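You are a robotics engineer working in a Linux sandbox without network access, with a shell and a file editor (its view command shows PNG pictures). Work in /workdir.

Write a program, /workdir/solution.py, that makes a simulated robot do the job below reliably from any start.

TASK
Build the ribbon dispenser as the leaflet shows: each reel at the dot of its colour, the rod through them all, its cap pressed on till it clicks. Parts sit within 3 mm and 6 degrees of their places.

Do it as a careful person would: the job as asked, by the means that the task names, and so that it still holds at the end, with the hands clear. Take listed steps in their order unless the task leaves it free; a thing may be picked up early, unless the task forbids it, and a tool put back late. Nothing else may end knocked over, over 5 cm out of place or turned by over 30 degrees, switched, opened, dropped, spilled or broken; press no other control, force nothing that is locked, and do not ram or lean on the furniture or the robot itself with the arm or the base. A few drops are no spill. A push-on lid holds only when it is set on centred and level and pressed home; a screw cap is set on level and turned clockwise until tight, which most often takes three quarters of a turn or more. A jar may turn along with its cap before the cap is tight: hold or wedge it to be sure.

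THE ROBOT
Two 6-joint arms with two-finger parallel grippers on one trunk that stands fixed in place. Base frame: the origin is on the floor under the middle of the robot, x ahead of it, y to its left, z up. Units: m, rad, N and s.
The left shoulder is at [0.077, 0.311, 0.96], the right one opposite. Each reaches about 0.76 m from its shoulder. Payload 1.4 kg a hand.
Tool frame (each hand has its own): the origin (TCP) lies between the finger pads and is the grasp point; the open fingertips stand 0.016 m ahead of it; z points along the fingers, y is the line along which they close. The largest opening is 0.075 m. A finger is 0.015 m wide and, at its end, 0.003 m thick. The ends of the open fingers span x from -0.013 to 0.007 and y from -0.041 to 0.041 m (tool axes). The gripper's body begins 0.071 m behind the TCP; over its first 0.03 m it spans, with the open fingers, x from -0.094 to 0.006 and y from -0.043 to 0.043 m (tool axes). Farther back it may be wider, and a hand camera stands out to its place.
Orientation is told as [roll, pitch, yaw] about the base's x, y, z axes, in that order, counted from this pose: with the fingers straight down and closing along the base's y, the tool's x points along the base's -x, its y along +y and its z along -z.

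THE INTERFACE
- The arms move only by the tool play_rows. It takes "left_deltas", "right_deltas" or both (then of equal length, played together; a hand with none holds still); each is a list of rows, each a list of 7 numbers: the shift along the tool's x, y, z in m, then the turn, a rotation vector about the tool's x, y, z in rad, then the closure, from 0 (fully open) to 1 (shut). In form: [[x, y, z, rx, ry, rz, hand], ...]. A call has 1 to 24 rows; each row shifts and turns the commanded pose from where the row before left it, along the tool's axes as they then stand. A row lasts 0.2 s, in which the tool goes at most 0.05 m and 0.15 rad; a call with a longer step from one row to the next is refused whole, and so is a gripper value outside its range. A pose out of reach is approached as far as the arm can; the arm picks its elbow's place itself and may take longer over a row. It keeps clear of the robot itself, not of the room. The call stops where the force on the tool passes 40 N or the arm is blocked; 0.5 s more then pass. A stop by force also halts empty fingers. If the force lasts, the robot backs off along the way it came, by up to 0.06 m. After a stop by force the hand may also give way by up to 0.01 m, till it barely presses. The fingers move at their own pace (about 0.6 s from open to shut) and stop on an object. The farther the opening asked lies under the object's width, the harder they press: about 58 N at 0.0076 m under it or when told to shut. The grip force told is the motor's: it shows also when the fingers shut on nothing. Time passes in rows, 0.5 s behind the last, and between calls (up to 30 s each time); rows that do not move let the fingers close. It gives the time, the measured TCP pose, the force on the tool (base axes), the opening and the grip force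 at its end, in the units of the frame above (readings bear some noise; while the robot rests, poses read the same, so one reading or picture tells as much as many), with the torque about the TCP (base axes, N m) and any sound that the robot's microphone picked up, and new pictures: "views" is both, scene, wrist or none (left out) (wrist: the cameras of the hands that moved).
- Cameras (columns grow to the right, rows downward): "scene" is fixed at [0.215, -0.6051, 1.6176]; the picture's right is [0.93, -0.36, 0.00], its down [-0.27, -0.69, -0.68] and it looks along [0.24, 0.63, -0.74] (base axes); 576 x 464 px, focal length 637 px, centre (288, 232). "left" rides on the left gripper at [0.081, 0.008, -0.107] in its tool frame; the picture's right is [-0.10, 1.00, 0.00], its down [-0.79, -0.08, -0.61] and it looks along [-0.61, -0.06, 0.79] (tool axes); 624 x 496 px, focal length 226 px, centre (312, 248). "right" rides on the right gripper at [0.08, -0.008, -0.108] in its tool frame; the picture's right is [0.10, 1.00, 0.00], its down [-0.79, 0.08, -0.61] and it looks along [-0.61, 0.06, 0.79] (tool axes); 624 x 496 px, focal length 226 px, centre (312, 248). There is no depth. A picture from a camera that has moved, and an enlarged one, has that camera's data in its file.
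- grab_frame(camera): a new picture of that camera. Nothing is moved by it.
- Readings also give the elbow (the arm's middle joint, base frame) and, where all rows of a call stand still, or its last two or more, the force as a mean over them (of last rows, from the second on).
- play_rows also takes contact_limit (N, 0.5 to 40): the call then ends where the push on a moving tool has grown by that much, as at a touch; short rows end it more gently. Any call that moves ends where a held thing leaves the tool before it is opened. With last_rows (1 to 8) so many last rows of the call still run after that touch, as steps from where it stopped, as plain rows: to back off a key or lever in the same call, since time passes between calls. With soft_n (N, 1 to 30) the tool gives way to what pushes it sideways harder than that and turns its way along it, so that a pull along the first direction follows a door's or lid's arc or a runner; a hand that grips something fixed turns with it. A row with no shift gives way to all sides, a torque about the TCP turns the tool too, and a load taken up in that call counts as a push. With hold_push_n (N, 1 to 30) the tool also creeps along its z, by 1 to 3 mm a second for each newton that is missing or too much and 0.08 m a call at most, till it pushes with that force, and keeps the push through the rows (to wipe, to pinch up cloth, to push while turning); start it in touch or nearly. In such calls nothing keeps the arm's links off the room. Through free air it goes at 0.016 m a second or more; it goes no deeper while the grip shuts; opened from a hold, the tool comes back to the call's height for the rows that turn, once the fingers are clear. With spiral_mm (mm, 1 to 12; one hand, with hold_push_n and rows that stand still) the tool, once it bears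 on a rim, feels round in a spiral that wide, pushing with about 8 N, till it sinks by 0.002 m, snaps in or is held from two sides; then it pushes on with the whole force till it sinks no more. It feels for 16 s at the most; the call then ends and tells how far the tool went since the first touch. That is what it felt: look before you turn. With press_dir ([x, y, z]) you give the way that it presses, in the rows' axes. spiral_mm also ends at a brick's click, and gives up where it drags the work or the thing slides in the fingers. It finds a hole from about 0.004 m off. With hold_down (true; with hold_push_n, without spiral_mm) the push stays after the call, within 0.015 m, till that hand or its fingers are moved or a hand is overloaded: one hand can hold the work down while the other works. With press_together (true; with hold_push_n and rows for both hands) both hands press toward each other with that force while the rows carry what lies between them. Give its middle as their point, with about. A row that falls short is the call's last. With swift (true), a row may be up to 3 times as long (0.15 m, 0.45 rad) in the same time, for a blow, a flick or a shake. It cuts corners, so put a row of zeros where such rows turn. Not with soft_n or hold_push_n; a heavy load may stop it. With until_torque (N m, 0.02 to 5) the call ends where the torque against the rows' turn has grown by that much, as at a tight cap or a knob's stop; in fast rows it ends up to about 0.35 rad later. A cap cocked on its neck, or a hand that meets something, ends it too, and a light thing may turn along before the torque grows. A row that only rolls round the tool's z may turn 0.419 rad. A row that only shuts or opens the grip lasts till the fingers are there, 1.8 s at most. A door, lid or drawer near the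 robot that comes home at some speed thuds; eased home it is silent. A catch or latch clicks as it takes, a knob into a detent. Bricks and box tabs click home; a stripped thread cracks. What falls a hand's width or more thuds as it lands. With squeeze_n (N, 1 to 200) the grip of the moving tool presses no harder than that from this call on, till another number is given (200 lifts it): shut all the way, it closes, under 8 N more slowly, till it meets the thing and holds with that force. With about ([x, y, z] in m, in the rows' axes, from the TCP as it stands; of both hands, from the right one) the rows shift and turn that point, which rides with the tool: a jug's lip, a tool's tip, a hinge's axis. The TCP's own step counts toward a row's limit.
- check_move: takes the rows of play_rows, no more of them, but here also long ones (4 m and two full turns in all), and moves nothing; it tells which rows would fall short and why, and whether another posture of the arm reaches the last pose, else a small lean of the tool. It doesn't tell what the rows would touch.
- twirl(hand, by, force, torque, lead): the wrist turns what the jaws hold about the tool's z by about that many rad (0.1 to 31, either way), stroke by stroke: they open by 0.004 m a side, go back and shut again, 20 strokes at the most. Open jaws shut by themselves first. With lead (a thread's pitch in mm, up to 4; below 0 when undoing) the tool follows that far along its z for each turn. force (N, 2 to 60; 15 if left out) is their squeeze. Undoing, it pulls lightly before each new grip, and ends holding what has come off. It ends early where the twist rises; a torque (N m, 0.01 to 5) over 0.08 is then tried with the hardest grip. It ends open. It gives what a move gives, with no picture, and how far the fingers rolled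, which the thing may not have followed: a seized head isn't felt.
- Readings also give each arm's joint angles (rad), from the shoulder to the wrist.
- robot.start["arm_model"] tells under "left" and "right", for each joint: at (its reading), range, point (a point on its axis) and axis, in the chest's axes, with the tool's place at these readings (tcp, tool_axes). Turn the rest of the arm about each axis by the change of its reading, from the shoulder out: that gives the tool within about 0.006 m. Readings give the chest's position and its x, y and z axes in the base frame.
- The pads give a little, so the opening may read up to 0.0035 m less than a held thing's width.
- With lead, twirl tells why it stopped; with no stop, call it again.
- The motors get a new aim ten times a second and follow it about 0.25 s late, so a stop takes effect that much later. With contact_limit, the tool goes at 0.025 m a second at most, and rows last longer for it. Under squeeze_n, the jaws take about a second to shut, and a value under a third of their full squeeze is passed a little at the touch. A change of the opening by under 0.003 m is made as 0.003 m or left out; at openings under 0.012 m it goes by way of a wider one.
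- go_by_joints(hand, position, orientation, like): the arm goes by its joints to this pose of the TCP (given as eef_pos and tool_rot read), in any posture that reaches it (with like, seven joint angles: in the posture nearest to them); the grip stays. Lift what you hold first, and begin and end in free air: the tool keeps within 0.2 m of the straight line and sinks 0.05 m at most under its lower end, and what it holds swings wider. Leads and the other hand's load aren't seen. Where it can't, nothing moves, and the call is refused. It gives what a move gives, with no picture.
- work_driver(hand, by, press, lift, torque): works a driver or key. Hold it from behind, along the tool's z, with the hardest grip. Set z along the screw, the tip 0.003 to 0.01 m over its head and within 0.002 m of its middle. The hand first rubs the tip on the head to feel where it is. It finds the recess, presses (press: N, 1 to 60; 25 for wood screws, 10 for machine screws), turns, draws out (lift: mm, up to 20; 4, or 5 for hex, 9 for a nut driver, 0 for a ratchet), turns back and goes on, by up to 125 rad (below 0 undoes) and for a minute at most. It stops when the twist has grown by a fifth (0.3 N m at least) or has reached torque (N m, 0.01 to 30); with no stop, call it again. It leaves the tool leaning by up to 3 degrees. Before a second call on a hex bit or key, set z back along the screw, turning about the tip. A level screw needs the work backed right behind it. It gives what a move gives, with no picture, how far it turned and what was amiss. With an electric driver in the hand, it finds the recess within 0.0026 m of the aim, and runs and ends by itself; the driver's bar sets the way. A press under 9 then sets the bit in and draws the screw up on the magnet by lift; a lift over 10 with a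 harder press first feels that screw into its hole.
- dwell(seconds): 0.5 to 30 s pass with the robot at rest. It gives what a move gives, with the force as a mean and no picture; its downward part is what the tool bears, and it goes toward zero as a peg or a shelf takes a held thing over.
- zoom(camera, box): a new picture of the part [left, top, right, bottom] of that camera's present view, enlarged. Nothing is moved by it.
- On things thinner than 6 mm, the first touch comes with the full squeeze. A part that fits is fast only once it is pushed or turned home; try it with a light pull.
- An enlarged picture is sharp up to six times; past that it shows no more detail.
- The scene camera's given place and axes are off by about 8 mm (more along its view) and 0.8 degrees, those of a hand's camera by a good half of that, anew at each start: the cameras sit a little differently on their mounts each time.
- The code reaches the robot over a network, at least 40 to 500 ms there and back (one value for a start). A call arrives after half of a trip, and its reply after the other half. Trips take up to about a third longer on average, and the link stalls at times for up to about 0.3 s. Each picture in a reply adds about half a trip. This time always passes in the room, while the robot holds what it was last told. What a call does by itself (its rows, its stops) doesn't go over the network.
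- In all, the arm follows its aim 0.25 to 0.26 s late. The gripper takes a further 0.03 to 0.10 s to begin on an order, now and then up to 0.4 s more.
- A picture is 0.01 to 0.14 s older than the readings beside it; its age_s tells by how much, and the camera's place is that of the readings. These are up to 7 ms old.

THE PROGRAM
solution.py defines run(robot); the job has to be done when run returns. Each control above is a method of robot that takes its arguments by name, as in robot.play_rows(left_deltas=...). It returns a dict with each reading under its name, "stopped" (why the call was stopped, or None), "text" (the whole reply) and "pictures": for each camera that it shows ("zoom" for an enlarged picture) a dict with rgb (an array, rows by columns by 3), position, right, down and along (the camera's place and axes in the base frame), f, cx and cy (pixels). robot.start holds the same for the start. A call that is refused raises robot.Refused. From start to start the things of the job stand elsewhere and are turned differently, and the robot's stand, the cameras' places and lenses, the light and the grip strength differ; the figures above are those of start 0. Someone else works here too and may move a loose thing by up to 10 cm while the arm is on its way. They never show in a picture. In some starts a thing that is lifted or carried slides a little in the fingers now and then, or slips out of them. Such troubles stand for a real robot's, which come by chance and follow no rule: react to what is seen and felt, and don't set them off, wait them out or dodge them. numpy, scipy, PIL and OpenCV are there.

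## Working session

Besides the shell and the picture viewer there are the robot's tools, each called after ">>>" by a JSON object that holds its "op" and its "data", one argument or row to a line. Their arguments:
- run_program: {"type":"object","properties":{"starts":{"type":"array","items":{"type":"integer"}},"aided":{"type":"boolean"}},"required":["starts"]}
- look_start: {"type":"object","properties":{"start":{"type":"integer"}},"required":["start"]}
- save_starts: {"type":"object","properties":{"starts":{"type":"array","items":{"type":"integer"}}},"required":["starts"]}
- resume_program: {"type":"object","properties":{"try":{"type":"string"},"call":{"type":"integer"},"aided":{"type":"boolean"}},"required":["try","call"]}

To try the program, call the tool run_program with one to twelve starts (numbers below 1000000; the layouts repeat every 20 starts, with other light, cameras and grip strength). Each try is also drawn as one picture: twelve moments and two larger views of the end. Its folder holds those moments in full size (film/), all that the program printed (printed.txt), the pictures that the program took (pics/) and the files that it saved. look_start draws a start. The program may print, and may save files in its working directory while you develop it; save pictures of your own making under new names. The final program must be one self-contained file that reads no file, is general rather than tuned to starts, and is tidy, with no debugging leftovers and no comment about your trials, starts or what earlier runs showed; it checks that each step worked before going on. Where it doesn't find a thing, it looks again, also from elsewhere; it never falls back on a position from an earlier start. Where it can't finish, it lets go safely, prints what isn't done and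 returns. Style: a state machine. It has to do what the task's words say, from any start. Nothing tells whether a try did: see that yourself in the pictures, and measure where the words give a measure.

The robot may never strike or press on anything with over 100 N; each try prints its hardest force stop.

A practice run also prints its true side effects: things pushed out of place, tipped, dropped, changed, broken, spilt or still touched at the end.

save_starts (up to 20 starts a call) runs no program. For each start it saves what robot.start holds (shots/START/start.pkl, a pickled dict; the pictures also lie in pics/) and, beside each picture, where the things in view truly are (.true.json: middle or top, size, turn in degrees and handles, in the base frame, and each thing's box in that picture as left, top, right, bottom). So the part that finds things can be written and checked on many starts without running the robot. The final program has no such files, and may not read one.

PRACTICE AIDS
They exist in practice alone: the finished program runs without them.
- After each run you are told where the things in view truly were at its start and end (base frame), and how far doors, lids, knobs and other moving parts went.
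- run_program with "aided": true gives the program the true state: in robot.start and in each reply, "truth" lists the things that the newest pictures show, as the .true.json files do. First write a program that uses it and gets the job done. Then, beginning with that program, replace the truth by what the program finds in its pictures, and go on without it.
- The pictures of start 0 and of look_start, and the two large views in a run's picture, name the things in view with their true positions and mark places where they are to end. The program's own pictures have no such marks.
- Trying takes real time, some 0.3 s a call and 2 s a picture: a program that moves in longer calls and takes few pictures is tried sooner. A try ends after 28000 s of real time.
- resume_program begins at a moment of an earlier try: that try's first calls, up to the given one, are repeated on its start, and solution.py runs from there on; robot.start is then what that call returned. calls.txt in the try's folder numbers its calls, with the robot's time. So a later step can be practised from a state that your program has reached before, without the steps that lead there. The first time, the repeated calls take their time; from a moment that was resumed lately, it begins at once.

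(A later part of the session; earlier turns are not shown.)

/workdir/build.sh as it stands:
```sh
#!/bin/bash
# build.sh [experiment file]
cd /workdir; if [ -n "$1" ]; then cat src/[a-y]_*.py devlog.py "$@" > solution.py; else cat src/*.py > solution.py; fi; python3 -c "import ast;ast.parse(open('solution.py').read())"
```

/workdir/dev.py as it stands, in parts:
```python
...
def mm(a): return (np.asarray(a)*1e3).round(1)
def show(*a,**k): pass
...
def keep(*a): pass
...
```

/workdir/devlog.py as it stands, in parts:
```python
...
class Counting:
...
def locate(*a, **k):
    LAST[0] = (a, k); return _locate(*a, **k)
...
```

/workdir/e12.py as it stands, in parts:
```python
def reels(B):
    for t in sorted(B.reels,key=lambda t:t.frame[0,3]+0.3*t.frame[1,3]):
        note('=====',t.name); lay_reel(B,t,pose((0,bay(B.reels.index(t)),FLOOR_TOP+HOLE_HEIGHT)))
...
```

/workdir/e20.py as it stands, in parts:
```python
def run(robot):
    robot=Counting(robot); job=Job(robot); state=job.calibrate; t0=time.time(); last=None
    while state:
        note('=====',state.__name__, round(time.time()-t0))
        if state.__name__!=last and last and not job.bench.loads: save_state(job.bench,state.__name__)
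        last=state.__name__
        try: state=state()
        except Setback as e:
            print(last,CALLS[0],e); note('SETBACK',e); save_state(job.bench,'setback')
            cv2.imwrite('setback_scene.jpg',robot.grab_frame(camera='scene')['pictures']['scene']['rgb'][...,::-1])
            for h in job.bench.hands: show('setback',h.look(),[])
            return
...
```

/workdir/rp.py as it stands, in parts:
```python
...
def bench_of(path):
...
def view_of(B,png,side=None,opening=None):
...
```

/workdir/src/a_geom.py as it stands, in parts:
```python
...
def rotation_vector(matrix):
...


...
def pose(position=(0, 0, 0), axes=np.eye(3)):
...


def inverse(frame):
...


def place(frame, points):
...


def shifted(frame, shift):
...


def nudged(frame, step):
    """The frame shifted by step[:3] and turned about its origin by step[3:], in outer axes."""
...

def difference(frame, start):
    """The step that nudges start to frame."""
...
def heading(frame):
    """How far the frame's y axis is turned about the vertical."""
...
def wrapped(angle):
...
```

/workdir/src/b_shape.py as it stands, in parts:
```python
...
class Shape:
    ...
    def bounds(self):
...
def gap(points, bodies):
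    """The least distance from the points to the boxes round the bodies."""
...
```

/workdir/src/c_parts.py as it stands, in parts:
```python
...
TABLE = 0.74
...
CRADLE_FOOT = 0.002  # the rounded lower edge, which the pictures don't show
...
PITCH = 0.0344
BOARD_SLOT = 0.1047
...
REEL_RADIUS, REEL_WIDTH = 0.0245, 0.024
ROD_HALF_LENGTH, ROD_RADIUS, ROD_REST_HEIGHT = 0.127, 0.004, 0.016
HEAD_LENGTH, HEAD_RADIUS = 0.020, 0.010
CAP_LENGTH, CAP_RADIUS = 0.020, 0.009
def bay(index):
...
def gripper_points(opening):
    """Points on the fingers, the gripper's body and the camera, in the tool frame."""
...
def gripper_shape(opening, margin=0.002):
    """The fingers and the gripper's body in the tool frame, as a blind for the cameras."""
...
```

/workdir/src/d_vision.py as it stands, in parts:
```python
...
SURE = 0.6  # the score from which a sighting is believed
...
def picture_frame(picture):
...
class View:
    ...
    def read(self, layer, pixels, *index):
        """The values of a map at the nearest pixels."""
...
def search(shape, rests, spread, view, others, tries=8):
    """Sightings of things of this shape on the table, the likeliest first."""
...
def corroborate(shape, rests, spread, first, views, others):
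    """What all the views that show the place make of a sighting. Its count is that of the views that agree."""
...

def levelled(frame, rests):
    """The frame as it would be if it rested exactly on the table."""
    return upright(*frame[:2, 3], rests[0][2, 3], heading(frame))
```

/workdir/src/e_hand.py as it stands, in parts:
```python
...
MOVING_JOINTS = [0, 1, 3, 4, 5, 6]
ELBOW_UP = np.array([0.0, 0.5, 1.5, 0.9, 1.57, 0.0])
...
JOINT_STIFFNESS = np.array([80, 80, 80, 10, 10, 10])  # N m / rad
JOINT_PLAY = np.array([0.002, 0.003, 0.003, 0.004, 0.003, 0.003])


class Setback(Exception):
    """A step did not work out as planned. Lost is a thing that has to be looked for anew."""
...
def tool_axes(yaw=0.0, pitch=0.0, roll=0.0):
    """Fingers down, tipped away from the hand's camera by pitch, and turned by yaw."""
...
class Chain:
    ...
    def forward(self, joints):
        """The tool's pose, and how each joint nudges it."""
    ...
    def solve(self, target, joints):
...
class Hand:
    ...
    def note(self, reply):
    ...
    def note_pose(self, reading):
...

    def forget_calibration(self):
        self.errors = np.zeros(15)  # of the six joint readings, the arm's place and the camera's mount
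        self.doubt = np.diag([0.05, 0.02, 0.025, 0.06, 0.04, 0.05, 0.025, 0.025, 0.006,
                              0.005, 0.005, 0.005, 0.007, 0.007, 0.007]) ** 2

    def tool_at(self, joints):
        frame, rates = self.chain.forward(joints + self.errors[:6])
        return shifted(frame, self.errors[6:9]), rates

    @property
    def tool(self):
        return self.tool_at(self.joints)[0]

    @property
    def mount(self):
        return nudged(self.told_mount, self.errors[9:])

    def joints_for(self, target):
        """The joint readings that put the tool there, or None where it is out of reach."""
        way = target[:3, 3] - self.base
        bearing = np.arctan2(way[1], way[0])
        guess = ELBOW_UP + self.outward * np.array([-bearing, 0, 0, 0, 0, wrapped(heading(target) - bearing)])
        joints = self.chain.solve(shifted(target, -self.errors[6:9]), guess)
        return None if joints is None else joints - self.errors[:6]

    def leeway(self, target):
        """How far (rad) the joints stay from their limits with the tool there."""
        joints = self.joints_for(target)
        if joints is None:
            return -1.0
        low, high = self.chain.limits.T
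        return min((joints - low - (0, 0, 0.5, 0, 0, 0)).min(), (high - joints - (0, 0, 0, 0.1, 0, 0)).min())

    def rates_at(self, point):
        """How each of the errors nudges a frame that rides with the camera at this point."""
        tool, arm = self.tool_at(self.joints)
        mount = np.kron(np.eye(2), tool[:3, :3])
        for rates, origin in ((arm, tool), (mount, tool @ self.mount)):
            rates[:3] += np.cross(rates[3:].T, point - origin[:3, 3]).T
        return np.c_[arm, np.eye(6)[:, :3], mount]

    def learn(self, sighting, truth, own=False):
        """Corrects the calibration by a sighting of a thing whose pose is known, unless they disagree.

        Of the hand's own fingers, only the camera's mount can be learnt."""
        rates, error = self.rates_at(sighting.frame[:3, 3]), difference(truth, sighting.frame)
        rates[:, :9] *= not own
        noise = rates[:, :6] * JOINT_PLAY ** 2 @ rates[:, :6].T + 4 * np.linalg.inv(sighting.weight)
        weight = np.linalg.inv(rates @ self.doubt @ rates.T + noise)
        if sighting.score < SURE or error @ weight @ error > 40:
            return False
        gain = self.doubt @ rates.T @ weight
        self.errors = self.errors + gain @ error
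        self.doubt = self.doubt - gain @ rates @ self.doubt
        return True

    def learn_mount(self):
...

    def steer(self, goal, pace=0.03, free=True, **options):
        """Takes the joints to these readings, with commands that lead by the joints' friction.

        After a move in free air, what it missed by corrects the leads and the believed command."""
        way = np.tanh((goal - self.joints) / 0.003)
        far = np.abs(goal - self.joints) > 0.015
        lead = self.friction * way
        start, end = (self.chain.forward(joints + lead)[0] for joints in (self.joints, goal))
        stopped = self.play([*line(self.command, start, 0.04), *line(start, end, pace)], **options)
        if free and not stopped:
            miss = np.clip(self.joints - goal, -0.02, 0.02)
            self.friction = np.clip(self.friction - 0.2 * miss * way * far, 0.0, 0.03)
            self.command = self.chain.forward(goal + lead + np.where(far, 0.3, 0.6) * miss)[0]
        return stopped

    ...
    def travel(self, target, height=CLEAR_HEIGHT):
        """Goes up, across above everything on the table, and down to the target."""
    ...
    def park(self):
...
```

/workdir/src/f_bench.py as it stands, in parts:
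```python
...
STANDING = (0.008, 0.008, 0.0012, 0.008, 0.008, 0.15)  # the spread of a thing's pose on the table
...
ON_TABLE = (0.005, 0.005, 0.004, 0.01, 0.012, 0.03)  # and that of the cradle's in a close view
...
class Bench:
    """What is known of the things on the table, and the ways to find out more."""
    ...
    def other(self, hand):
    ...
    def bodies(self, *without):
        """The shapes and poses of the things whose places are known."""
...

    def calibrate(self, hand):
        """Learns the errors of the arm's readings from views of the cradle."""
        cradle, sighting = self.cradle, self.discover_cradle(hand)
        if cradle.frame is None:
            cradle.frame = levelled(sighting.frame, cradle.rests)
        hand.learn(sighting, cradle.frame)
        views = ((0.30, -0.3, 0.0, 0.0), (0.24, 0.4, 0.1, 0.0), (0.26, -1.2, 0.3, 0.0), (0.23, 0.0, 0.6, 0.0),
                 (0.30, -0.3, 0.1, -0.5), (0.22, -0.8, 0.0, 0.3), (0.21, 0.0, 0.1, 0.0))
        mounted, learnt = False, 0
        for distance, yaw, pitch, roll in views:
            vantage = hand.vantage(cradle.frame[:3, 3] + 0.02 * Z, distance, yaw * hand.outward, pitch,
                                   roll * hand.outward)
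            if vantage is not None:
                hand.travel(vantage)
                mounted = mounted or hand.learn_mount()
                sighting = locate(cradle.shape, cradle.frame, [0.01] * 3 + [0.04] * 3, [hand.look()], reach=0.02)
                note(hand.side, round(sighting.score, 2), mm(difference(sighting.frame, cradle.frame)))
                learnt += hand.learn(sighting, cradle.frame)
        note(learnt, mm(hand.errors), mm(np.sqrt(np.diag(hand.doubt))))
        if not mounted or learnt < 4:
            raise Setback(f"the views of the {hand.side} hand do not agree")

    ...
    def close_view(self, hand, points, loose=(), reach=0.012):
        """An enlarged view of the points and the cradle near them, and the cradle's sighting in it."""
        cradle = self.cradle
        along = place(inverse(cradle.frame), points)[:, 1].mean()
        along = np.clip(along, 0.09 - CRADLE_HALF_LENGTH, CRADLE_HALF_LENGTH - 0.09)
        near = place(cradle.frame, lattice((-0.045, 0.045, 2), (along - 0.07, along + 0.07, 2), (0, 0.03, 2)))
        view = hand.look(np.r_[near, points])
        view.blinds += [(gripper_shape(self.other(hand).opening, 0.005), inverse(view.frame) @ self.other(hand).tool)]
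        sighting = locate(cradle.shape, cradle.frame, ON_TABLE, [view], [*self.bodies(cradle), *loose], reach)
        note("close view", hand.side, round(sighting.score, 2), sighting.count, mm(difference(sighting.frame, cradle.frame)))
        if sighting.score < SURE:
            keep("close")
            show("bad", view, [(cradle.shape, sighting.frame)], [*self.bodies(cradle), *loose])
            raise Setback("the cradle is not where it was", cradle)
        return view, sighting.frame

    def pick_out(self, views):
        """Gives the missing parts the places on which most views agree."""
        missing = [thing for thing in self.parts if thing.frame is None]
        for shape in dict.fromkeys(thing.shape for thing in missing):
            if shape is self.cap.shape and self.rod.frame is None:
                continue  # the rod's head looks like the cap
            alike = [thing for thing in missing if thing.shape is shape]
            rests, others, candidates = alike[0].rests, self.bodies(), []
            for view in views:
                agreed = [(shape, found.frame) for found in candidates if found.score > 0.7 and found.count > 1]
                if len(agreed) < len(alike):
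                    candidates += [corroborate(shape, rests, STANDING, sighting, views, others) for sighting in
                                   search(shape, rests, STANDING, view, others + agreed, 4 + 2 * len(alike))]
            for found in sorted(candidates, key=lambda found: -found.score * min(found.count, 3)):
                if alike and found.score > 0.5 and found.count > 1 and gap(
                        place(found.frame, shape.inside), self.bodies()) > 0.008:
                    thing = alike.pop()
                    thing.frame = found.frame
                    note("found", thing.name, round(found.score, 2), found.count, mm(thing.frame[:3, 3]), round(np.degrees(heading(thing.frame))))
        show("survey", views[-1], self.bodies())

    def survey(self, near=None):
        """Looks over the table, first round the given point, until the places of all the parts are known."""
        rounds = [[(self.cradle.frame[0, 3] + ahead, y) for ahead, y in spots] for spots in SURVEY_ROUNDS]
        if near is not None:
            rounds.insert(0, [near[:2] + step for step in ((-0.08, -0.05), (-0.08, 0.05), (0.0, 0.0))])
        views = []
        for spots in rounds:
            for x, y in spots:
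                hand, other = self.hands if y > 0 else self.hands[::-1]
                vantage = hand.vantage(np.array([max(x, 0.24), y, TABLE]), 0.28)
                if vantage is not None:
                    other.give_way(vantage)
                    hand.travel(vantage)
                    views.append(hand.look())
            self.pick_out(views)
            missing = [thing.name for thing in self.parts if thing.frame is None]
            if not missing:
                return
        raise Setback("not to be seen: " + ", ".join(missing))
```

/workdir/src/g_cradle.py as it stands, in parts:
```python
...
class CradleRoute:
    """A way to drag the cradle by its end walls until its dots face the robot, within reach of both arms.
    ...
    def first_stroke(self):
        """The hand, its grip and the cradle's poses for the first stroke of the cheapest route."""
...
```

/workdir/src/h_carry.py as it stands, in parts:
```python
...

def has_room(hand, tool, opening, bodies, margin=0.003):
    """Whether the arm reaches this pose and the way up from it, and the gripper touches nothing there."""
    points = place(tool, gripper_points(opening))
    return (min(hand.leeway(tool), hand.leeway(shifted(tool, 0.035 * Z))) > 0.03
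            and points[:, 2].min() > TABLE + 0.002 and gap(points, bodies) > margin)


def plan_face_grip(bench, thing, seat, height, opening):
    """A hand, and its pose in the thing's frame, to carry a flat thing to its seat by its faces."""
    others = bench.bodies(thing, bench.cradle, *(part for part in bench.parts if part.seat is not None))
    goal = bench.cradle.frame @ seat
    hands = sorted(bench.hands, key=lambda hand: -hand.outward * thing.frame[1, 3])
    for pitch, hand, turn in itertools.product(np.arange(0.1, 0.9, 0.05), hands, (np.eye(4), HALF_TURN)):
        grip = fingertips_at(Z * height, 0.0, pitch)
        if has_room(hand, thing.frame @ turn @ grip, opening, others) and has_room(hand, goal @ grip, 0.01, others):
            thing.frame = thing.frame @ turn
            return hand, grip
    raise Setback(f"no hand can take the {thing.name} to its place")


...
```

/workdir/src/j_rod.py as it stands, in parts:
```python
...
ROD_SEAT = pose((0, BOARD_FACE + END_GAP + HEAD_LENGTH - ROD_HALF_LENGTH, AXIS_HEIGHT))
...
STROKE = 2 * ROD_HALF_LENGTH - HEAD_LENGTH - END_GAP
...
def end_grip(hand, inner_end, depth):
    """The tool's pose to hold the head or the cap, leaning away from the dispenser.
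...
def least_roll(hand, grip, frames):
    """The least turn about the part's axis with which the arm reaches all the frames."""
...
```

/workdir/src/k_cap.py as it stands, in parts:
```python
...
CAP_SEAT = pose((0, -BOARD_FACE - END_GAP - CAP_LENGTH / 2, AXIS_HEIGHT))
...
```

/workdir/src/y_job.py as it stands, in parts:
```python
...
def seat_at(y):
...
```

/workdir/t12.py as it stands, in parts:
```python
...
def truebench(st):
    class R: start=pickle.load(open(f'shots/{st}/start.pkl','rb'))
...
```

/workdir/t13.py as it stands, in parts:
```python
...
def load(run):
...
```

```bash
cd /workdir && sed -n 196,235p runs/028_start7/notes.txt | cut -c1-150; sed -n 358,376p runs/028_start7/calls.txt; cat > t25.py <<'EOF'
from rp import *
run='028_start7'; B=bench_of(f'runs/{run}/state_fit_reels.pkl'); h=B.left
for f in sorted(glob.glob(f'runs/{run}/pics/*_zoom.png')):
    n=int(os.path.basename(f)[:3])
    if 370<n<470:
        v=view_of(B,f,'left'); print(os.path.basename(f),np.round(h.joints,3).tolist(),mm(h.tool[:3,3]),json.load(open(f[:-4]+'.json'))['age_s'])
EOF
python3 t25.py
```

```text
[344] close view left 0.89 442 [-1.9 -1.4 -2.7 -7.8  8.6 -4.2]
[345]    hover [ 1.1  0.4 50.9  2.7  7.3 -0.9]
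[346]    low [ 0.5 -0.9 41.2  0.5  1.1  0.9] 41.3 [ 3.8 -3.1  1.1]
[347]    low [-2.1  0.4 27.7  2.7  5.1 -0.9] 30.8 [-1.8  1.1  1.3]
[348]    low [-1.4  0.1 20.  -0.5  0.1  0.9] 20.3 [-0.2  0.   1.1]
[349]    low [-1.2  0.8 10.4  1.6  1.1  1. ] 9.8 [ 0.1 -0.6  2.4]
[352] close view left 0.89 421 [ 0.4 -0.1  1.1  0.5 -2.1  0.9]
[352]    offset orange reel 0.91 184 [ 1.2  0.5 -1.9 -0.4 -1.8 -0. ]
[352] ===== fit_reels 547
[356] inspect purple reel 0.88 178 [ 3.  -1.7 -3.1  1.4  0.5  0.6]
[360] taken [-1.8  0.2  0.2 -1.7 -3.4  0.2] [ 1.8 -0.4  0.9  1.9 -4.1  0.7] 0.0238
[364] close view left 0.74 587 [  7.6  -7.4   7.4 -18.1 -20.    3.1]
[371]    hover [-3.7  2.6 58.  10.  11.  -2.3]
[372]    low [ 0.3  1.8 54.9 -1.5 -0.8  0.7] 53.3 [-1.7  0.8 -1.4]
[373]    low [  1.7  -2.6  54.8 -19.5 -17.6  -2.8] 42.8 [ 6.2 -6.4  3.7]
[375] close view left 0.77 452 [-6.   7.  -6.4 12.2 17.3 -1.4]
[382]    hover [  2.2  -1.6  70.4 -13.7 -12.9   0.2]
[383]    low [-1.5  2.6 43.9  9.5  9.7  0.9] 53.3 [ 2.3 -3.3  0.5]
[384]    low [-1.7  2.  37.8  9.4  9.6  0.9] 42.8 [-2.7  3.2 -0.9]
[385]    low [-1.3  2.2 29.   8.4  6.6  2.6] 32.3 [ 5.3 -5.7  0.1]
[386]    low [ 0.2  0.9 23.7  3.7  3.  -2.9] 21.8 [ 4.8 -6.7  0.4]
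[389] close view left 0.84 400 [ 0.5  0.9 -0.1  2.2  0.5  3.8]
[389]    offset purple reel 0.89 186 [ 1.3  1.8 -1.4  1.6  7.7  2.4]
[389] ===== fit_reels 598
[393] inspect green reel 0.89 180 [ 1.2 -0.1 -3.3  3.1 -0.4  3.9]
[397] taken [ 0.4 -0.6  0.  -0.5 -3.8  1.9] [-1.   0.1 -1.1  0.  -0.1  2. ] 0.0238
[402] close view left 0.88 435 [-1.5 -1.8 -0.7  0.3  4.9 -5.2]
[409]    hover [-0.5  1.2 50.3  3.2  3.2 -0.3]
[410]    low [ 2.2 -0.5 45.2 -4.9 -3.5 -0.9] 41.3 [ 1.2 -0.9  0.3]
[411]    low [ 1.3  0.2 31.6 -0.9 -1.7 -0.6] 30.8 [ 7.2 -5.7  0. ]
[412]    low [-0.2  0.1 18.3  1.2  3.2 -0.4] 20.3 [-4.3  3.3 -1.3]
[413]    low [ 2.  -1.  12.5 -5.  -5.6  0.1] 9.8 [ 9.1 -6.8  0.7]
[416] close view left 0.9 422 [-1.   0.4 -0.3  1.3 -0.4 -0.3]
[416]    offset green reel 0.95 176 [ 1.7 -2.1 -2.6 -3.2  0.9  0.5]
[416] ===== fit_reels 636
[420] inspect blue reel 0.97 180 [ 1.8 -1.  -4.   2.  -0.3 -5.1]
[424] taken [-1.7 -0.8 -0.  -0.4 -5.5  1.4] [ 0.4  0.1 -0.   0.  -2.1  2. ] 0.0238
[429] close view left 0.9 387 [ 2.6  1.1  0.6  0.8 -1.5  5.2]
[436]    hover [-1.8  4.  47.  10.  12.1 -1.1]
[437]    low [ 1.2  0.3 46.  -4.1 -4.7 -2.5] 41.3 [ 0.8 -0.7 -0.4]
358 539.6 s play_rows
359 540.6 s play_rows
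360 542.3 s play_rows
361 544.0 s play_rows
362 545.8 s play_rows
363 549.1 s play_rows
364 549.2 s zoom
365 551.1 s play_rows
366 552.1 s play_rows
367 553.2 s play_rows
368 554.2 s play_rows
369 555.3 s play_rows
370 556.3 s play_rows
371 557.6 s play_rows
372 558.7 s play_rows
373 560.1 s play_rows
374 561.4 s play_rows
375 561.5 s zoom
376 563.9 s play_rows
375_zoom.png [0.314, 0.391, 2.029, 0.616, 1.553, 0.301] [343.6 192.9 815.8] 0.041
386_zoom.png [0.54, 0.839, 1.017, 1.183, 1.567, 0.491] [436.9  54.7 881. ] 0.053
394_zoom.png [0.541, 0.845, 1.089, 1.1, 1.558, 0.486] [436.6  52.8 860.4] 0.031
398_zoom.png [0.153, 0.14, 2.394, 0.249, 1.564, 0.125] [334.8 253.  812.9] 0.042
407_zoom.png [0.82, 1.175, 0.344, 1.351, 1.762, 0.739] [433.6 -85.9 890.7] 0.047
418_zoom.png [0.82, 1.084, 0.522, 1.211, 1.762, 0.743] [439.3 -92.1 893.6] 0.04
433_zoom.png [0.811, 1.062, 0.635, 1.165, 1.76, 0.735] [435.4 -81.5 874.3] 0.035
437_zoom.png [-0.068, 0.317, 2.126, 0.582, 1.513, -0.089] [336.4 317.  818.1] 0.049
446_zoom.png [0.653, 1.137, 0.45, 1.447, 1.573, 0.61] [439.5 -14.  882.9] 0.029
461_zoom.png [0.656, 1.098, 0.588, 1.337, 1.565, 0.604] [439.8 -17.5 867.6] 0.027
465_zoom.png [0.258, 0.6, 1.686, 0.639, 1.565, 0.235] [439.2 192.7 817.7] 0.031
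```

```bash
cd /workdir
python3 - <<'EOF'
import re
p='/workdir/src/e_hand.py'; s=open(p).read()
old=s[s.index("    def forget_calibration(self):"):s.index("    def leeway(self, target):")]
new='''    def forget_calibration(self):
        self.errors = np.zeros(18)  # of the six joint readings, the arm's stand and the camera's mount
        self.doubt = np.diag([0.05, 0.02, 0.025, 0.06, 0.04, 0.05, 0.025, 0.025, 0.006, 0.01, 0.012, 0.0,
                              0.005, 0.005, 0.005, 0.007, 0.007, 0.007]) ** 2

    @property
    def stand(self):
        """Takes poses from where the arm is told to stand to where it does."""
        return nudged(pose(self.base), self.errors[6:12]) @ pose(-self.base)

    def tool_at(self, joints):
        frame, rates = self.chain.forward(joints + self.errors[:6])
        return self.stand @ frame, rates

    @property
    def tool(self):
        return self.tool_at(self.joints)[0]

    @property
    def mount(self):
        return nudged(self.told_mount, self.errors[12:])

    def joints_for(self, target):
        """The joint readings that put the tool there, or None where it is out of reach."""
        way = target[:3, 3] - self.base
        bearing = np.arctan2(way[1], way[0])
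        guess = ELBOW_UP + self.outward * np.array([-bearing, 0, 0, 0, 0, wrapped(heading(target) - bearing)])
        joints = self.chain.solve(inverse(self.stand) @ target, guess)
        return None if joints is None else joints - self.errors[:6]

'''
s=s.replace(old,new)
old=s[s.index("        mount = np.kron(np.eye(2), tool[:3, :3])"):s.index("    def learn(self")]
new='''        stand, mount = np.eye(6), np.kron(np.eye(2), tool[:3, :3])
        for rates, origin in ((arm, tool), (stand, pose(self.base)), (mount, tool @ self.mount)):
            rates[:3] += np.cross(rates[3:].T, point - origin[:3, 3]).T
        return np.c_[arm, stand, mount]

'''
s=s.replace(old,new).replace("rates[:, :9] *= not own","rates[:, :12] *= not own")
open(p,'w').write(s)
EOF
cat > e21.py <<'EOF'
def run(robot):
    robot=Counting(robot); B=Bench(robot); h=B.left; B.right.park(); B.calibrate(h); c=B.cradle
    def look(tag):
        for k in range(2):
            v=h.look(); s=locate(c.shape,c.frame,[.02]*3+[.05]*3,[v],[],0.035)
            print(tag,np.round(h.joints,3).tolist(),mm(h.joints-np.array(h.reply['left_joint angles'])[MOVING_JOINTS]).round(),round(s.score,2),mm(difference(s.frame,c.frame)).round(),h.force)
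            if k==0: h.note(robot.dwell(seconds=1.0))
    way=c.frame[:3,3]-h.base; b=np.arctan2(way[1],way[0])
    h.travel(pose((0.35,0.15,0.93),tool_axes(0,0.2)))
    for el in (0.9,0.6,0.45,0.38,0.33,0.28,0.38,0.6):
        sh=1.1+0.5*(0.45-el)*0.9; q=np.array([-b+0.1,sh,el,1.38-(sh-1.18)-(el-0.39)-0.1,1.57,-b])
        h.steer(q); look(el)
EOF
./build.sh e21.py
```

```text
(no output)
```

>>> {"op": "run_program", "data": {
  "starts": [1]
}}

```text
start 1: the program ran to its end; ended at 62 s after 51 calls; force stops 0; side effects: none; picture: runs/029_start1/film.png
truly, at the start (base frame, m): dispenser cradle middle [0.526, 0.102, 0.755], turned 14.0 degrees; end board middle [0.54, 0.24, 0.773], turned -90.0 degrees; end board middle [0.54, -0.14, 0.773], turned -90.0 degrees; divider middle [0.355, -0.14, 0.767], turned -90.0 degrees; divider middle [0.355, -0.195, 0.767], turned -90.0 degrees; divider middle [0.355, -0.25, 0.767], turned -90.0 degrees; divider middle [0.45, -0.17, 0.767], turned -90.0 degrees; divider middle [0.45, -0.225, 0.767], turned -90.0 degrees; red satin reel middle [0.45, 0.302, 0.765], turned 180.0 degrees; orange satin reel middle [0.355, 0.24, 0.765], turned 180.0 degrees; yellow satin reel middle [0.45, 0.364, 0.765], turned 180.0 degrees; green satin reel middle [0.355, 0.364, 0.765], turned 180.0 degrees; blue satin reel middle [0.45, 0.24, 0.765], turned 180.0 degrees; purple satin reel middle [0.355, 0.302, 0.765], turned 180.0 degrees; reel rod middle [0.355, 0.055, 0.756], turned -90.0 degrees; rod cap middle [0.54, -0.23, 0.749], turned 90.0 degrees
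truly, at the end (base frame, m): dispenser cradle middle [0.526, 0.102, 0.755], turned 14.0 degrees; end board middle [0.54, 0.24, 0.773], turned -90.0 degrees; end board middle [0.54, -0.14, 0.773], turned -90.0 degrees; divider middle [0.355, -0.14, 0.767], turned -90.0 degrees; divider middle [0.355, -0.195, 0.767], turned -90.0 degrees; divider middle [0.355, -0.25, 0.767], turned -90.0 degrees; divider middle [0.45, -0.17, 0.767], turned -90.0 degrees; divider middle [0.45, -0.225, 0.767], turned -90.0 degrees; red satin reel middle [0.45, 0.302, 0.765], turned 180.0 degrees; orange satin reel middle [0.355, 0.24, 0.765], turned 180.0 degrees; yellow satin reel middle [0.45, 0.364, 0.765], turned 180.0 degrees; green satin reel middle [0.355, 0.364, 0.765], turned 180.0 degrees; blue satin reel middle [0.45, 0.24, 0.765], turned 180.0 degrees; purple satin reel middle [0.355, 0.302, 0.765], turned 180.0 degrees; reel rod middle [0.355, 0.055, 0.756], turned -90.0 degrees; rod cap middle [0.54, -0.23, 0.749], turned 90.0 degrees
0.9 [0.475, 0.893, 0.894, 1.067, 1.572, 0.374] [-0.  5. -8.  4. -1. -0.] 0.86 [-1. -2. -0. -5. -0. -4.] [-7.8  4.  -2. ]
0.9 [0.475, 0.893, 0.894, 1.066, 1.572, 0.374] [ 0.  5. -8.  4. -1.  0.] 0.85 [-1. -2. -0. -7. -1. -4.] [-4.5  2.7 -1. ]
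0.6 [0.475, 1.071, 0.551, 1.244, 1.571, 0.377] [  0.  10. -18.   8.  -0.  -0.] 0.88 [-11.   4.  -8.   7.  27.  -2.] [ 7.5 -4.2  1.2]
0.6 [0.475, 1.071, 0.553, 1.245, 1.571, 0.377] [ -0.   8. -18.   9.   0.  -0.] 0.85 [  0.  -2.   1. -10.  -2.  -1.] [ 5.  -2.7  1.2]
0.45 [0.475, 1.135, 0.413, 1.331, 1.571, 0.375] [  0.  16. -34.  13.   0.  -0.] 0.86 [-14.   6. -12.  13.  41.  -3.] [ 1.  -0.6 -0.1]
0.45 [0.475, 1.134, 0.419, 1.322, 1.571, 0.375] [ -1.  12. -24.  13.   0.  -0.] 0.84 [ 3. -3.  2. -7. -3. -3.] [ 5.3 -3.4  0.7]
0.38 [0.475, 1.14, 0.351, 1.347, 1.571, 0.376] [ -0.  18. -38.  17.   0.  -1.] 0.85 [ 3. -4.  2. -7. -0. -3.] [ 4.4 -2.7  0.2]
0.38 [0.475, 1.14, 0.355, 1.348, 1.572, 0.376] [ -1.  18. -36.  18.   1.  -1.] 0.86 [ 4. -4.  3. -7. -2. -2.] [ 3.6 -2.2  0.1]
0.33 [0.475, 1.148, 0.346, 1.353, 1.566, 0.374] [  0.  14. -29.  14.   0.  -1.] 0.85 [ 5. -4.  3. -8. -2. -3.] [ 2.9 -1.   0.2]
0.33 [0.475, 1.151, 0.342, 1.356, 1.566, 0.374] [  0.  16. -33.  17.   0.  -1.] 0.86 [ 5. -4.  3. -8. -2. -2.] [ 2.9 -1.2  0. ]
0.28 [0.475, 1.16, 0.305, 1.377, 1.571, 0.374] [ -1.   8. -18.   9.  -2.  -1.] 0.86 [ 4. -4.  3. -7. -2. -3.] [ 1.9 -1.1  0.3]
0.28 [0.476, 1.145, 0.34, 1.36, 1.572, 0.375] [-0. -7. 14. -7. -1. -0.] 0.86 [ 5. -4.  3. -6. -4. -2.] [ 2.6 -1.4  1.4]
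0.38 [0.475, 1.101, 0.446, 1.293, 1.568, 0.375] [ -1.  12. -13.  14.   1.   0.] 0.13 [-16. -13. -18.  12. -26.  -2.] [-2.3  1.  -0.9]
0.38 [0.475, 1.107, 0.431, 1.301, 1.567, 0.375] [ -1.  16. -32.  16.   0.   0.] 0.86 [ 5. -4.  2. -6. -1. -2.] [-4.3  2.  -1.6]
0.6 [0.476, 1.022, 0.611, 1.2, 1.574, 0.378] [  1.  -1. -10.   6.   1.  -1.] 0.14 [ -6. -19. -59.  15. -44.  -1.] [-6.5  3.5 -1.9]
0.6 [0.475, 1.035, 0.585, 1.219, 1.573, 0.377] [ -0.   7. -14.   6.   0.   0.] 0.86 [ 1. -1.  1. -7. -2. -1.] [-3.2  2.5 -1.2]
```

```bash
cd /workdir && cat > e22.py <<'EOF'
def run(robot):
    robot=Counting(robot); B=Bench(robot); h=B.left; B.right.park()
    b=-0.375
    h.travel(pose((0.35,0.15,0.93),tool_axes(0,0.2)))
    for el in (1.3,0.9,0.7,0.55,0.45,0.38,0.6,0.8,1.0):
        sh=1.1+0.5*(0.45-el)*0.9; q=np.array([-b+0.1,sh,el,1.38-(sh-1.18)-(el-0.39)-0.1,1.57,-b])
        h.steer(q); T=h.tool; t=h.reply['t']; out=[]
        for k in range(8):
            r=robot.zoom(camera='left',box=[0,0,100,80]); h.note_pose(picture_frame(r['pictures']['zoom'])@inverse(h.told_mount)); d=difference(h.tool,T)
            out.append(f"{r.get('t',t)-t:.2f}:{d[2]*1e3:.1f}/{d[4]*1e3:.0f}")
        print(el,round(h.joints[2],2),' '.join(out))
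    print(r.keys(), r['text'])
EOF
./build.sh e22.py
```

```text
(no output)
```

>>> {"op": "run_program", "data": {
  "starts": [1]
}}

```text
start 1: the program ran to its end; ended at 27 s after 83 calls; force stops 0; side effects: none; picture: runs/030_start1/film.png
truly, at the start (base frame, m): dispenser cradle middle [0.526, 0.102, 0.755], turned 14.0 degrees; end board middle [0.54, 0.24, 0.773], turned -90.0 degrees; end board middle [0.54, -0.14, 0.773], turned -90.0 degrees; divider middle [0.355, -0.14, 0.767], turned -90.0 degrees; divider middle [0.355, -0.195, 0.767], turned -90.0 degrees; divider middle [0.355, -0.25, 0.767], turned -90.0 degrees; divider middle [0.45, -0.17, 0.767], turned -90.0 degrees; divider middle [0.45, -0.225, 0.767], turned -90.0 degrees; red satin reel middle [0.45, 0.302, 0.765], turned 180.0 degrees; orange satin reel middle [0.355, 0.24, 0.765], turned 180.0 degrees; yellow satin reel middle [0.45, 0.364, 0.765], turned 180.0 degrees; green satin reel middle [0.355, 0.364, 0.765], turned 180.0 degrees; blue satin reel middle [0.45, 0.24, 0.765], turned 180.0 degrees; purple satin reel middle [0.355, 0.302, 0.765], turned 180.0 degrees; reel rod middle [0.355, 0.055, 0.756], turned -90.0 degrees; rod cap middle [0.54, -0.23, 0.749], turned 90.0 degrees
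truly, at the end (base frame, m): dispenser cradle middle [0.526, 0.102, 0.755], turned 14.0 degrees; end board middle [0.54, 0.24, 0.773], turned -90.0 degrees; end board middle [0.54, -0.14, 0.773], turned -90.0 degrees; divider middle [0.355, -0.14, 0.767], turned -90.0 degrees; divider middle [0.355, -0.195, 0.767], turned -90.0 degrees; divider middle [0.355, -0.25, 0.767], turned -90.0 degrees; divider middle [0.45, -0.17, 0.767], turned -90.0 degrees; divider middle [0.45, -0.225, 0.767], turned -90.0 degrees; red satin reel middle [0.45, 0.302, 0.765], turned 180.0 degrees; orange satin reel middle [0.355, 0.24, 0.765], turned 180.0 degrees; yellow satin reel middle [0.45, 0.364, 0.765], turned 180.0 degrees; green satin reel middle [0.355, 0.364, 0.765], turned 180.0 degrees; blue satin reel middle [0.45, 0.24, 0.765], turned 180.0 degrees; purple satin reel middle [0.355, 0.302, 0.765], turned 180.0 degrees; reel rod middle [0.355, 0.055, 0.756], turned -90.0 degrees; rod cap middle [0.54, -0.23, 0.749], turned 90.0 degrees
1.3 1.3 0.00:-0.1/1 0.00:-0.1/1 0.00:-0.1/1 0.00:-0.1/1 0.00:-0.1/1 0.00:-0.1/1 0.00:-0.1/1 0.00:-0.0/1
0.9 0.89 0.00:0.0/-1 0.00:0.1/-1 0.00:0.1/-1 0.00:0.1/-1 0.00:0.1/-1 0.00:0.1/-1 0.00:0.1/-1 0.00:0.1/-1
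0.7 0.68 0.00:0.5/-1 0.00:0.3/-1 0.00:-0.2/1 0.00:-1.8/13 0.00:-1.5/12 0.00:-1.5/12 0.00:-1.5/12 0.00:-1.5/12
0.55 0.49 0.00:2.9/-10 0.00:4.8/-17 0.00:4.7/-17 0.00:5.4/-19 0.00:2.8/-11 0.00:2.8/-11 0.00:2.8/-11 0.00:2.8/-11
0.45 0.44 0.00:-1.0/4 0.00:-3.1/10 0.00:-3.1/10 0.00:-3.1/10 0.00:-3.1/10 0.00:-3.1/10 0.00:-3.1/10 0.00:-3.1/10
0.38 0.38 0.00:3.0/-8 0.00:1.8/-5 0.00:1.1/-2 0.00:0.6/-1 0.00:0.4/1 0.00:0.4/1 0.00:0.4/1 0.00:0.4/1
0.6 0.63 0.00:2.7/-8 0.00:6.8/-13 0.00:8.2/-13 0.00:6.7/-3 0.00:7.0/-3 0.00:7.0/-3 0.00:7.0/-3 0.00:7.0/-3
0.8 0.82 0.00:0.0/1 0.00:1.4/-3 0.00:1.6/-4 0.00:1.7/-4 0.00:1.6/-4 0.00:1.6/-4 0.00:1.6/-4 0.00:1.7/-4
1.0 1.0 0.00:-0.1/0 0.00:-0.1/1 0.00:0.1/0 0.00:0.2/0 0.00:0.2/-0 0.00:0.2/-0 0.00:0.2/-0 0.00:0.2/-0
dict_keys(['stopped', 'text', '6.20 times; it has an f, cx and cy of its own', 'pictures']) 6.20 times; it has an f, cx and cy of its own
```

```bash
cd /workdir && python3 - <<'EOF'
def sub(p,old,new):
    s=open(p).read(); assert s.count(old)==1,(p,old,s.count(old)); open(p,'w').write(s.replace(old,new))
H='src/e_hand.py'
sub(H,"JOINT_PLAY = np.array([0.002, 0.003, 0.003, 0.004, 0.003, 0.003])\n","JOINT_PLAY = np.array([0.002, 0.003, 0.003, 0.004, 0.003, 0.003])\nSTRAIGHTEST, STEADY_ELBOW = 0.72, 1.0  # a nearly straight arm wobbles after each move\n")
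sub(H,"(joints - low - (0, 0, 0.5, 0, 0, 0)).min()","(joints - low - (0, 0, STRAIGHTEST, 0, 0, 0)).min()")
sub(H,"""        if free and not stopped:
            miss =""","""        if self.joints[2] < STEADY_ELBOW:
            self.rest()
        if free and not stopped:
            miss =""")
sub(H,"""    def steer(self, goal""","""    def rest(self):
        self.note(self.robot.dwell(seconds=0.8))

    def steer(self, goal""")
F='src/f_bench.py'
s=open(F).read()
old=s[s.index("    def pick_out(self, views):"):s.index("    def survey(self")]
new='''    def pick_out(self, views):
        """Gives the missing parts the places on which most views agree."""
        missing = [thing for thing in self.parts if thing.frame is None]
        for shape in dict.fromkeys(thing.shape for thing in missing):
            if shape is self.cap.shape and self.rod.frame is None:
                continue  # the rod's head looks like the cap
            alike = [thing for thing in missing if thing.shape is shape]
            rests, others, candidates = alike[0].rests, self.bodies(), []
            for view in views:
                agreed = best_apart(shape, candidates, others, 0.75)
                if len(agreed) < len(alike):
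                    candidates += [corroborate(shape, rests, STANDING, sighting, views, others + agreed) for sighting
                                   in search(shape, rests, STANDING, view, others + agreed, 4 + 2 * len(alike))]
            for thing, (_, frame) in zip(alike, best_apart(shape, candidates, others, SURE)):
                thing.frame = frame
                note("found", thing.name, [(round(c.score, 2), int(c.count)) for c in candidates if c.frame is frame], mm(thing.frame[:3, 3]), round(np.degrees(heading(thing.frame))))
        show("survey", views[-1], self.bodies())

'''
s=s.replace(old,new)
s=s.replace("""                    views.append(hand.look())
""","""                    views.append(self.overview(hand))
""")
s=s.replace('''    def calibrate(self, hand):
''','''    def overview(self, hand):
        """A whole view, from which the hand also learns if the cradle shows where it is believed to be."""
        view, cradle = hand.look(), self.cradle
        sighting = locate(cradle.shape, cradle.frame, [0.01] * 3 + [0.04] * 3, [view], self.bodies(cradle), 0.02)
        learnt = sighting.count > 150 and hand.learn(sighting, cradle.frame)
        note(hand.side, round(sighting.score, 2), mm(difference(sighting.frame, cradle.frame)), learnt)
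        view.frame = hand.tool @ hand.mount
        return view

    def calibrate(self, hand):
''')
s=s.replace('''        mounted, learnt = False, 0
''','''        mounted = False
''')
s=s.replace('''                sighting = locate(cradle.shape, cradle.frame, [0.01] * 3 + [0.04] * 3, [hand.look()], reach=0.02)
                note(hand.side, round(sighting.score, 2), mm(difference(sighting.frame, cradle.frame)))
                learnt += hand.learn(sighting, cradle.frame)
        note(learnt, mm(hand.errors), mm(np.sqrt(np.diag(hand.doubt))))
        if not mounted or learnt < 4:
''','''                self.overview(hand)
        note(hand.lessons, mm(hand.errors), mm(np.sqrt(np.diag(hand.doubt))))
        if not mounted or hand.lessons < 6:
''')
old=s[s.index("        view = hand.look(np.r_[near, points])"):s.index("    def pick_out")]
new='''        other = self.other(hand)
        for span in (reach, 0.03):
            view = hand.look(np.r_[near, points])
            view.blinds += [(gripper_shape(other.opening, 0.005), inverse(view.frame) @ other.tool)]
            sighting = locate(cradle.shape, cradle.frame, ON_TABLE, [view], [*self.bodies(cradle), *loose], span)
            note("close view", hand.side, round(sighting.score, 2), sighting.count, mm(difference(sighting.frame, cradle.frame)))
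            if sighting.score > SURE:
                return view, sighting.frame
            keep("close")
            show("bad", view, [(cradle.shape, sighting.frame)], [*self.bodies(cradle), *loose])
            hand.rest()
        raise Setback("the cradle is not where it was", cradle)

'''
s=s.replace(old,new)
open(F,'w').write(s)
sub(H,"        self.doubt = self.doubt - gain @ rates @ self.doubt\n","        self.doubt = self.doubt - gain @ rates @ self.doubt\n        self.lessons += 1\n")
sub(H,"    def forget_calibration(self):\n","    def forget_calibration(self):\n        self.lessons = 0\n")
V='src/d_vision.py'
sub(V,'''def levelled(frame, rests):''','''def best_apart(shape, candidates, others, least):
    """The best of the corroborated sightings, as bodies that overlap neither each other nor the others."""
    chosen = []
    for found in sorted(candidates, key=lambda found: -found.score * min(found.count, 3)):
        if found.score > least and found.count > 1 and gap(place(found.frame, shape.inside), others + chosen) > 0.008:
            chosen.append((shape, found.frame))
    return chosen


def levelled(frame, rests):''')
C='src/h_carry.py'
sub(C,'''def has_room(hand, tool, opening, bodies, margin=0.003):
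    """Whether the arm reaches this pose and the way up from it, and the gripper touches nothing there."""
    points = place(tool, gripper_points(opening))
    return (min(hand.leeway(tool), hand.leeway(shifted(tool, 0.035 * Z))) > 0.03
            and points[:, 2].min() > TABLE + 0.002 and gap(points, bodies) > margin)''','''def has_room(hand, tool, rise, opening, bodies):
    """Whether the arm reaches this pose and the way up from it, and the gripper touches nothing there."""
    points = place(tool, gripper_points(opening))
    return (min(hand.leeway(tool), hand.leeway(shifted(tool, rise * Z))) > 0.03
            and points[:, 2].min() > TABLE + 0.002 and gap(points, bodies) > 0.003)''')
sub(C,'''        if has_room(hand, thing.frame @ turn @ grip, opening, others) and has_room(hand, goal @ grip, 0.01, others):''','''        if (has_room(hand, thing.frame @ turn @ grip, 0.035, opening, others)
                and has_room(hand, goal @ grip, 0.06, 0.01, others)):''')
EOF
cat > t26.py <<'EOF'
# offline feasibility of all plans in all layouts
from t12 import *
import dev
for st in (0,1,2,6,4,11,5):
    B=truebench(st); B.cradle.frame=shifted(B.cradle.frame,Z*CRADLE_FOOT); r=CradleRoute(B); t=time.time()
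    try: r.first_stroke()
    except Setback as e: print('ROUTE',e)
    B.cradle.frame=r.frame(r.goal); out=[]
    def plan(th,y,h,op):
        hand,g=plan_face_grip(B,th,seat_at(y),h,op); th.seat=seat_at(y); out.append(f"{th.name[:3]}:{hand.side[0]}{np.arccos(-g[2,2]):.2f}")
    try:
        for th,y in zip(B.boards,(BOARD_SLOT,-BOARD_SLOT)): plan(th,y,th.shape.bounds[1][2]-.018,.029)
        for th,y in zip(sorted(B.dividers,key=lambda t:t.frame[:2,3]@(1,-.3)),PITCH*np.arange(-2,3)): plan(th,y,th.shape.bounds[1][2]-.018,.026)
        for th in sorted(B.reels,key=lambda t:t.frame[:2,3]@(1,.3)): plan(th,bay(B.reels.index(th)),REEL_RADIUS-.009,.044)
        ang=lambda R:round(float(np.linalg.norm(rotation_vector(R[:3,:3]))),2)
        g=end_grip(B.left,ROD_HALF_LENGTH-HEAD_LENGTH,.007); out+=['rod',ang(least_roll(B.left,g,[B.rod.frame,shifted(B.rod.frame,.04*Z)])),ang(least_roll(B.left,g,[B.cradle.frame@ROD_SEAT@pose(o*Y) for o in (0,STROKE+.03)]))]
        g=end_grip(B.right,CAP_LENGTH/2,.0055); out+=['cap',ang(least_roll(B.right,g,[B.cap.frame,shifted(B.cap.frame,.04*Z)])),ang(least_roll(B.right,g,[B.cradle.frame@CAP_SEAT@pose(-o*Y) for o in (0,.04)]))]
    except Setback as e: out.append(str(e))
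    print(st,r.goal,*out)
EOF
python3 t26.py | cut -c1-260
```

```text
route 6925 [((59, 2, 22), -1), ((np.int64(60), np.int64(2), np.int64(18)), -1), ((np.int64(61), np.int64(2), np.int64(9)), -1)] (np.int64(54), np.int64(2), np.int64(0)) 37
0 (54, 2, 0) end:l0.50 end:r0.60 div:r0.40 div:r0.50 div:r0.55 div:r0.70 div:r0.80 ora:l0.35 pur:l0.75 gre:l0.50 blu:l0.60 red:l0.30 yel:l0.45 rod 0.0 0.25 cap 0.4 0.0
route 276 [((53, 10, 14), -1), ((np.int64(49), np.int64(2), np.int64(5)), -1)] (np.int64(44), np.int64(2), np.int64(0)) 35
1 (44, 2, 0) end:l0.15 end:r0.20 div:r0.10 div:r0.10 div:r0.20 div:r0.35 div:r0.45 ora:l0.10 pur:l0.40 gre:l0.15 blu:l0.25 red:l0.10 yel:l0.10 rod 0.0 0.0 cap 0.0 0.0
route 22 [((43, 1, 6), -1)] (np.int64(36), np.int64(2), np.int64(0)) 16
2 (36, 2, 0) end:l0.10 end:r0.10 div:r0.10 div:r0.10 div:r0.10 div:r0.10 div:r0.20 ora:l0.10 pur:l0.10 gre:l0.10 blu:l0.10 red:l0.10 yel:l0.10 rod 0.0 0.0 cap 0.0 0.0
route 217 [((47, -2, 14), -1), ((np.int64(43), np.int64(2), np.int64(4)), -1)] (np.int64(39), np.int64(2), np.int64(0)) 30
6 (39, 2, 0) end:l0.10 end:r0.10 div:r0.10 div:r0.10 div:r0.10 div:r0.15 div:r0.30 ora:l0.10 pur:l0.20 gre:l0.10 blu:l0.10 red:l0.10 yel:l0.10 rod 0.0 0.0 cap 0.0 0.0
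route 370 [((39, 2, 22), -1), ((np.int64(39), np.int64(2), np.int64(5)), -1)] (np.int64(36), np.int64(2), np.int64(0)) 33
4 (36, 2, 0) end:l0.10 end:r0.10 div:r0.10 div:r0.10 div:r0.10 div:r0.10 div:r0.20 ora:l0.10 pur:l0.10 gre:l0.10 blu:l0.10 red:l0.10 yel:l0.10 rod 0.0 0.0 cap 0.0 0.0
route 3029 [((49, 1, 24), -1), ((np.int64(46), np.int64(2), np.int64(34)), -1)] (np.int64(39), np.int64(2), np.int64(0)) 43
11 (39, 2, 0) end:l0.10 end:r0.10 div:r0.10 div:r0.10 div:r0.10 div:r0.15 div:r0.30 ora:l0.10 pur:l0.20 gre:l0.10 blu:l0.10 red:l0.10 yel:l0.10 rod 0.0 0.0 cap 0.0 0.0
route 197 [((52, 4, 41), -1), ((np.int64(44), np.int64(2), np.int64(47)), -1)] (np.int64(44), np.int64(2), np.int64(0)) 21
5 (44, 2, 0) end:l0.10 end:r0.20 div:r0.10 div:r0.10 div:r0.20 div:r0.35 div:r0.45 ora:l0.10 pur:l0.40 gre:l0.15 blu:l0.25 red:l0.10 yel:l0.10 rod 0.0 0.0 cap 0.0 0.0
```

```bash
cd /workdir && ./build.sh e20.py
```

```text
(no output)
```

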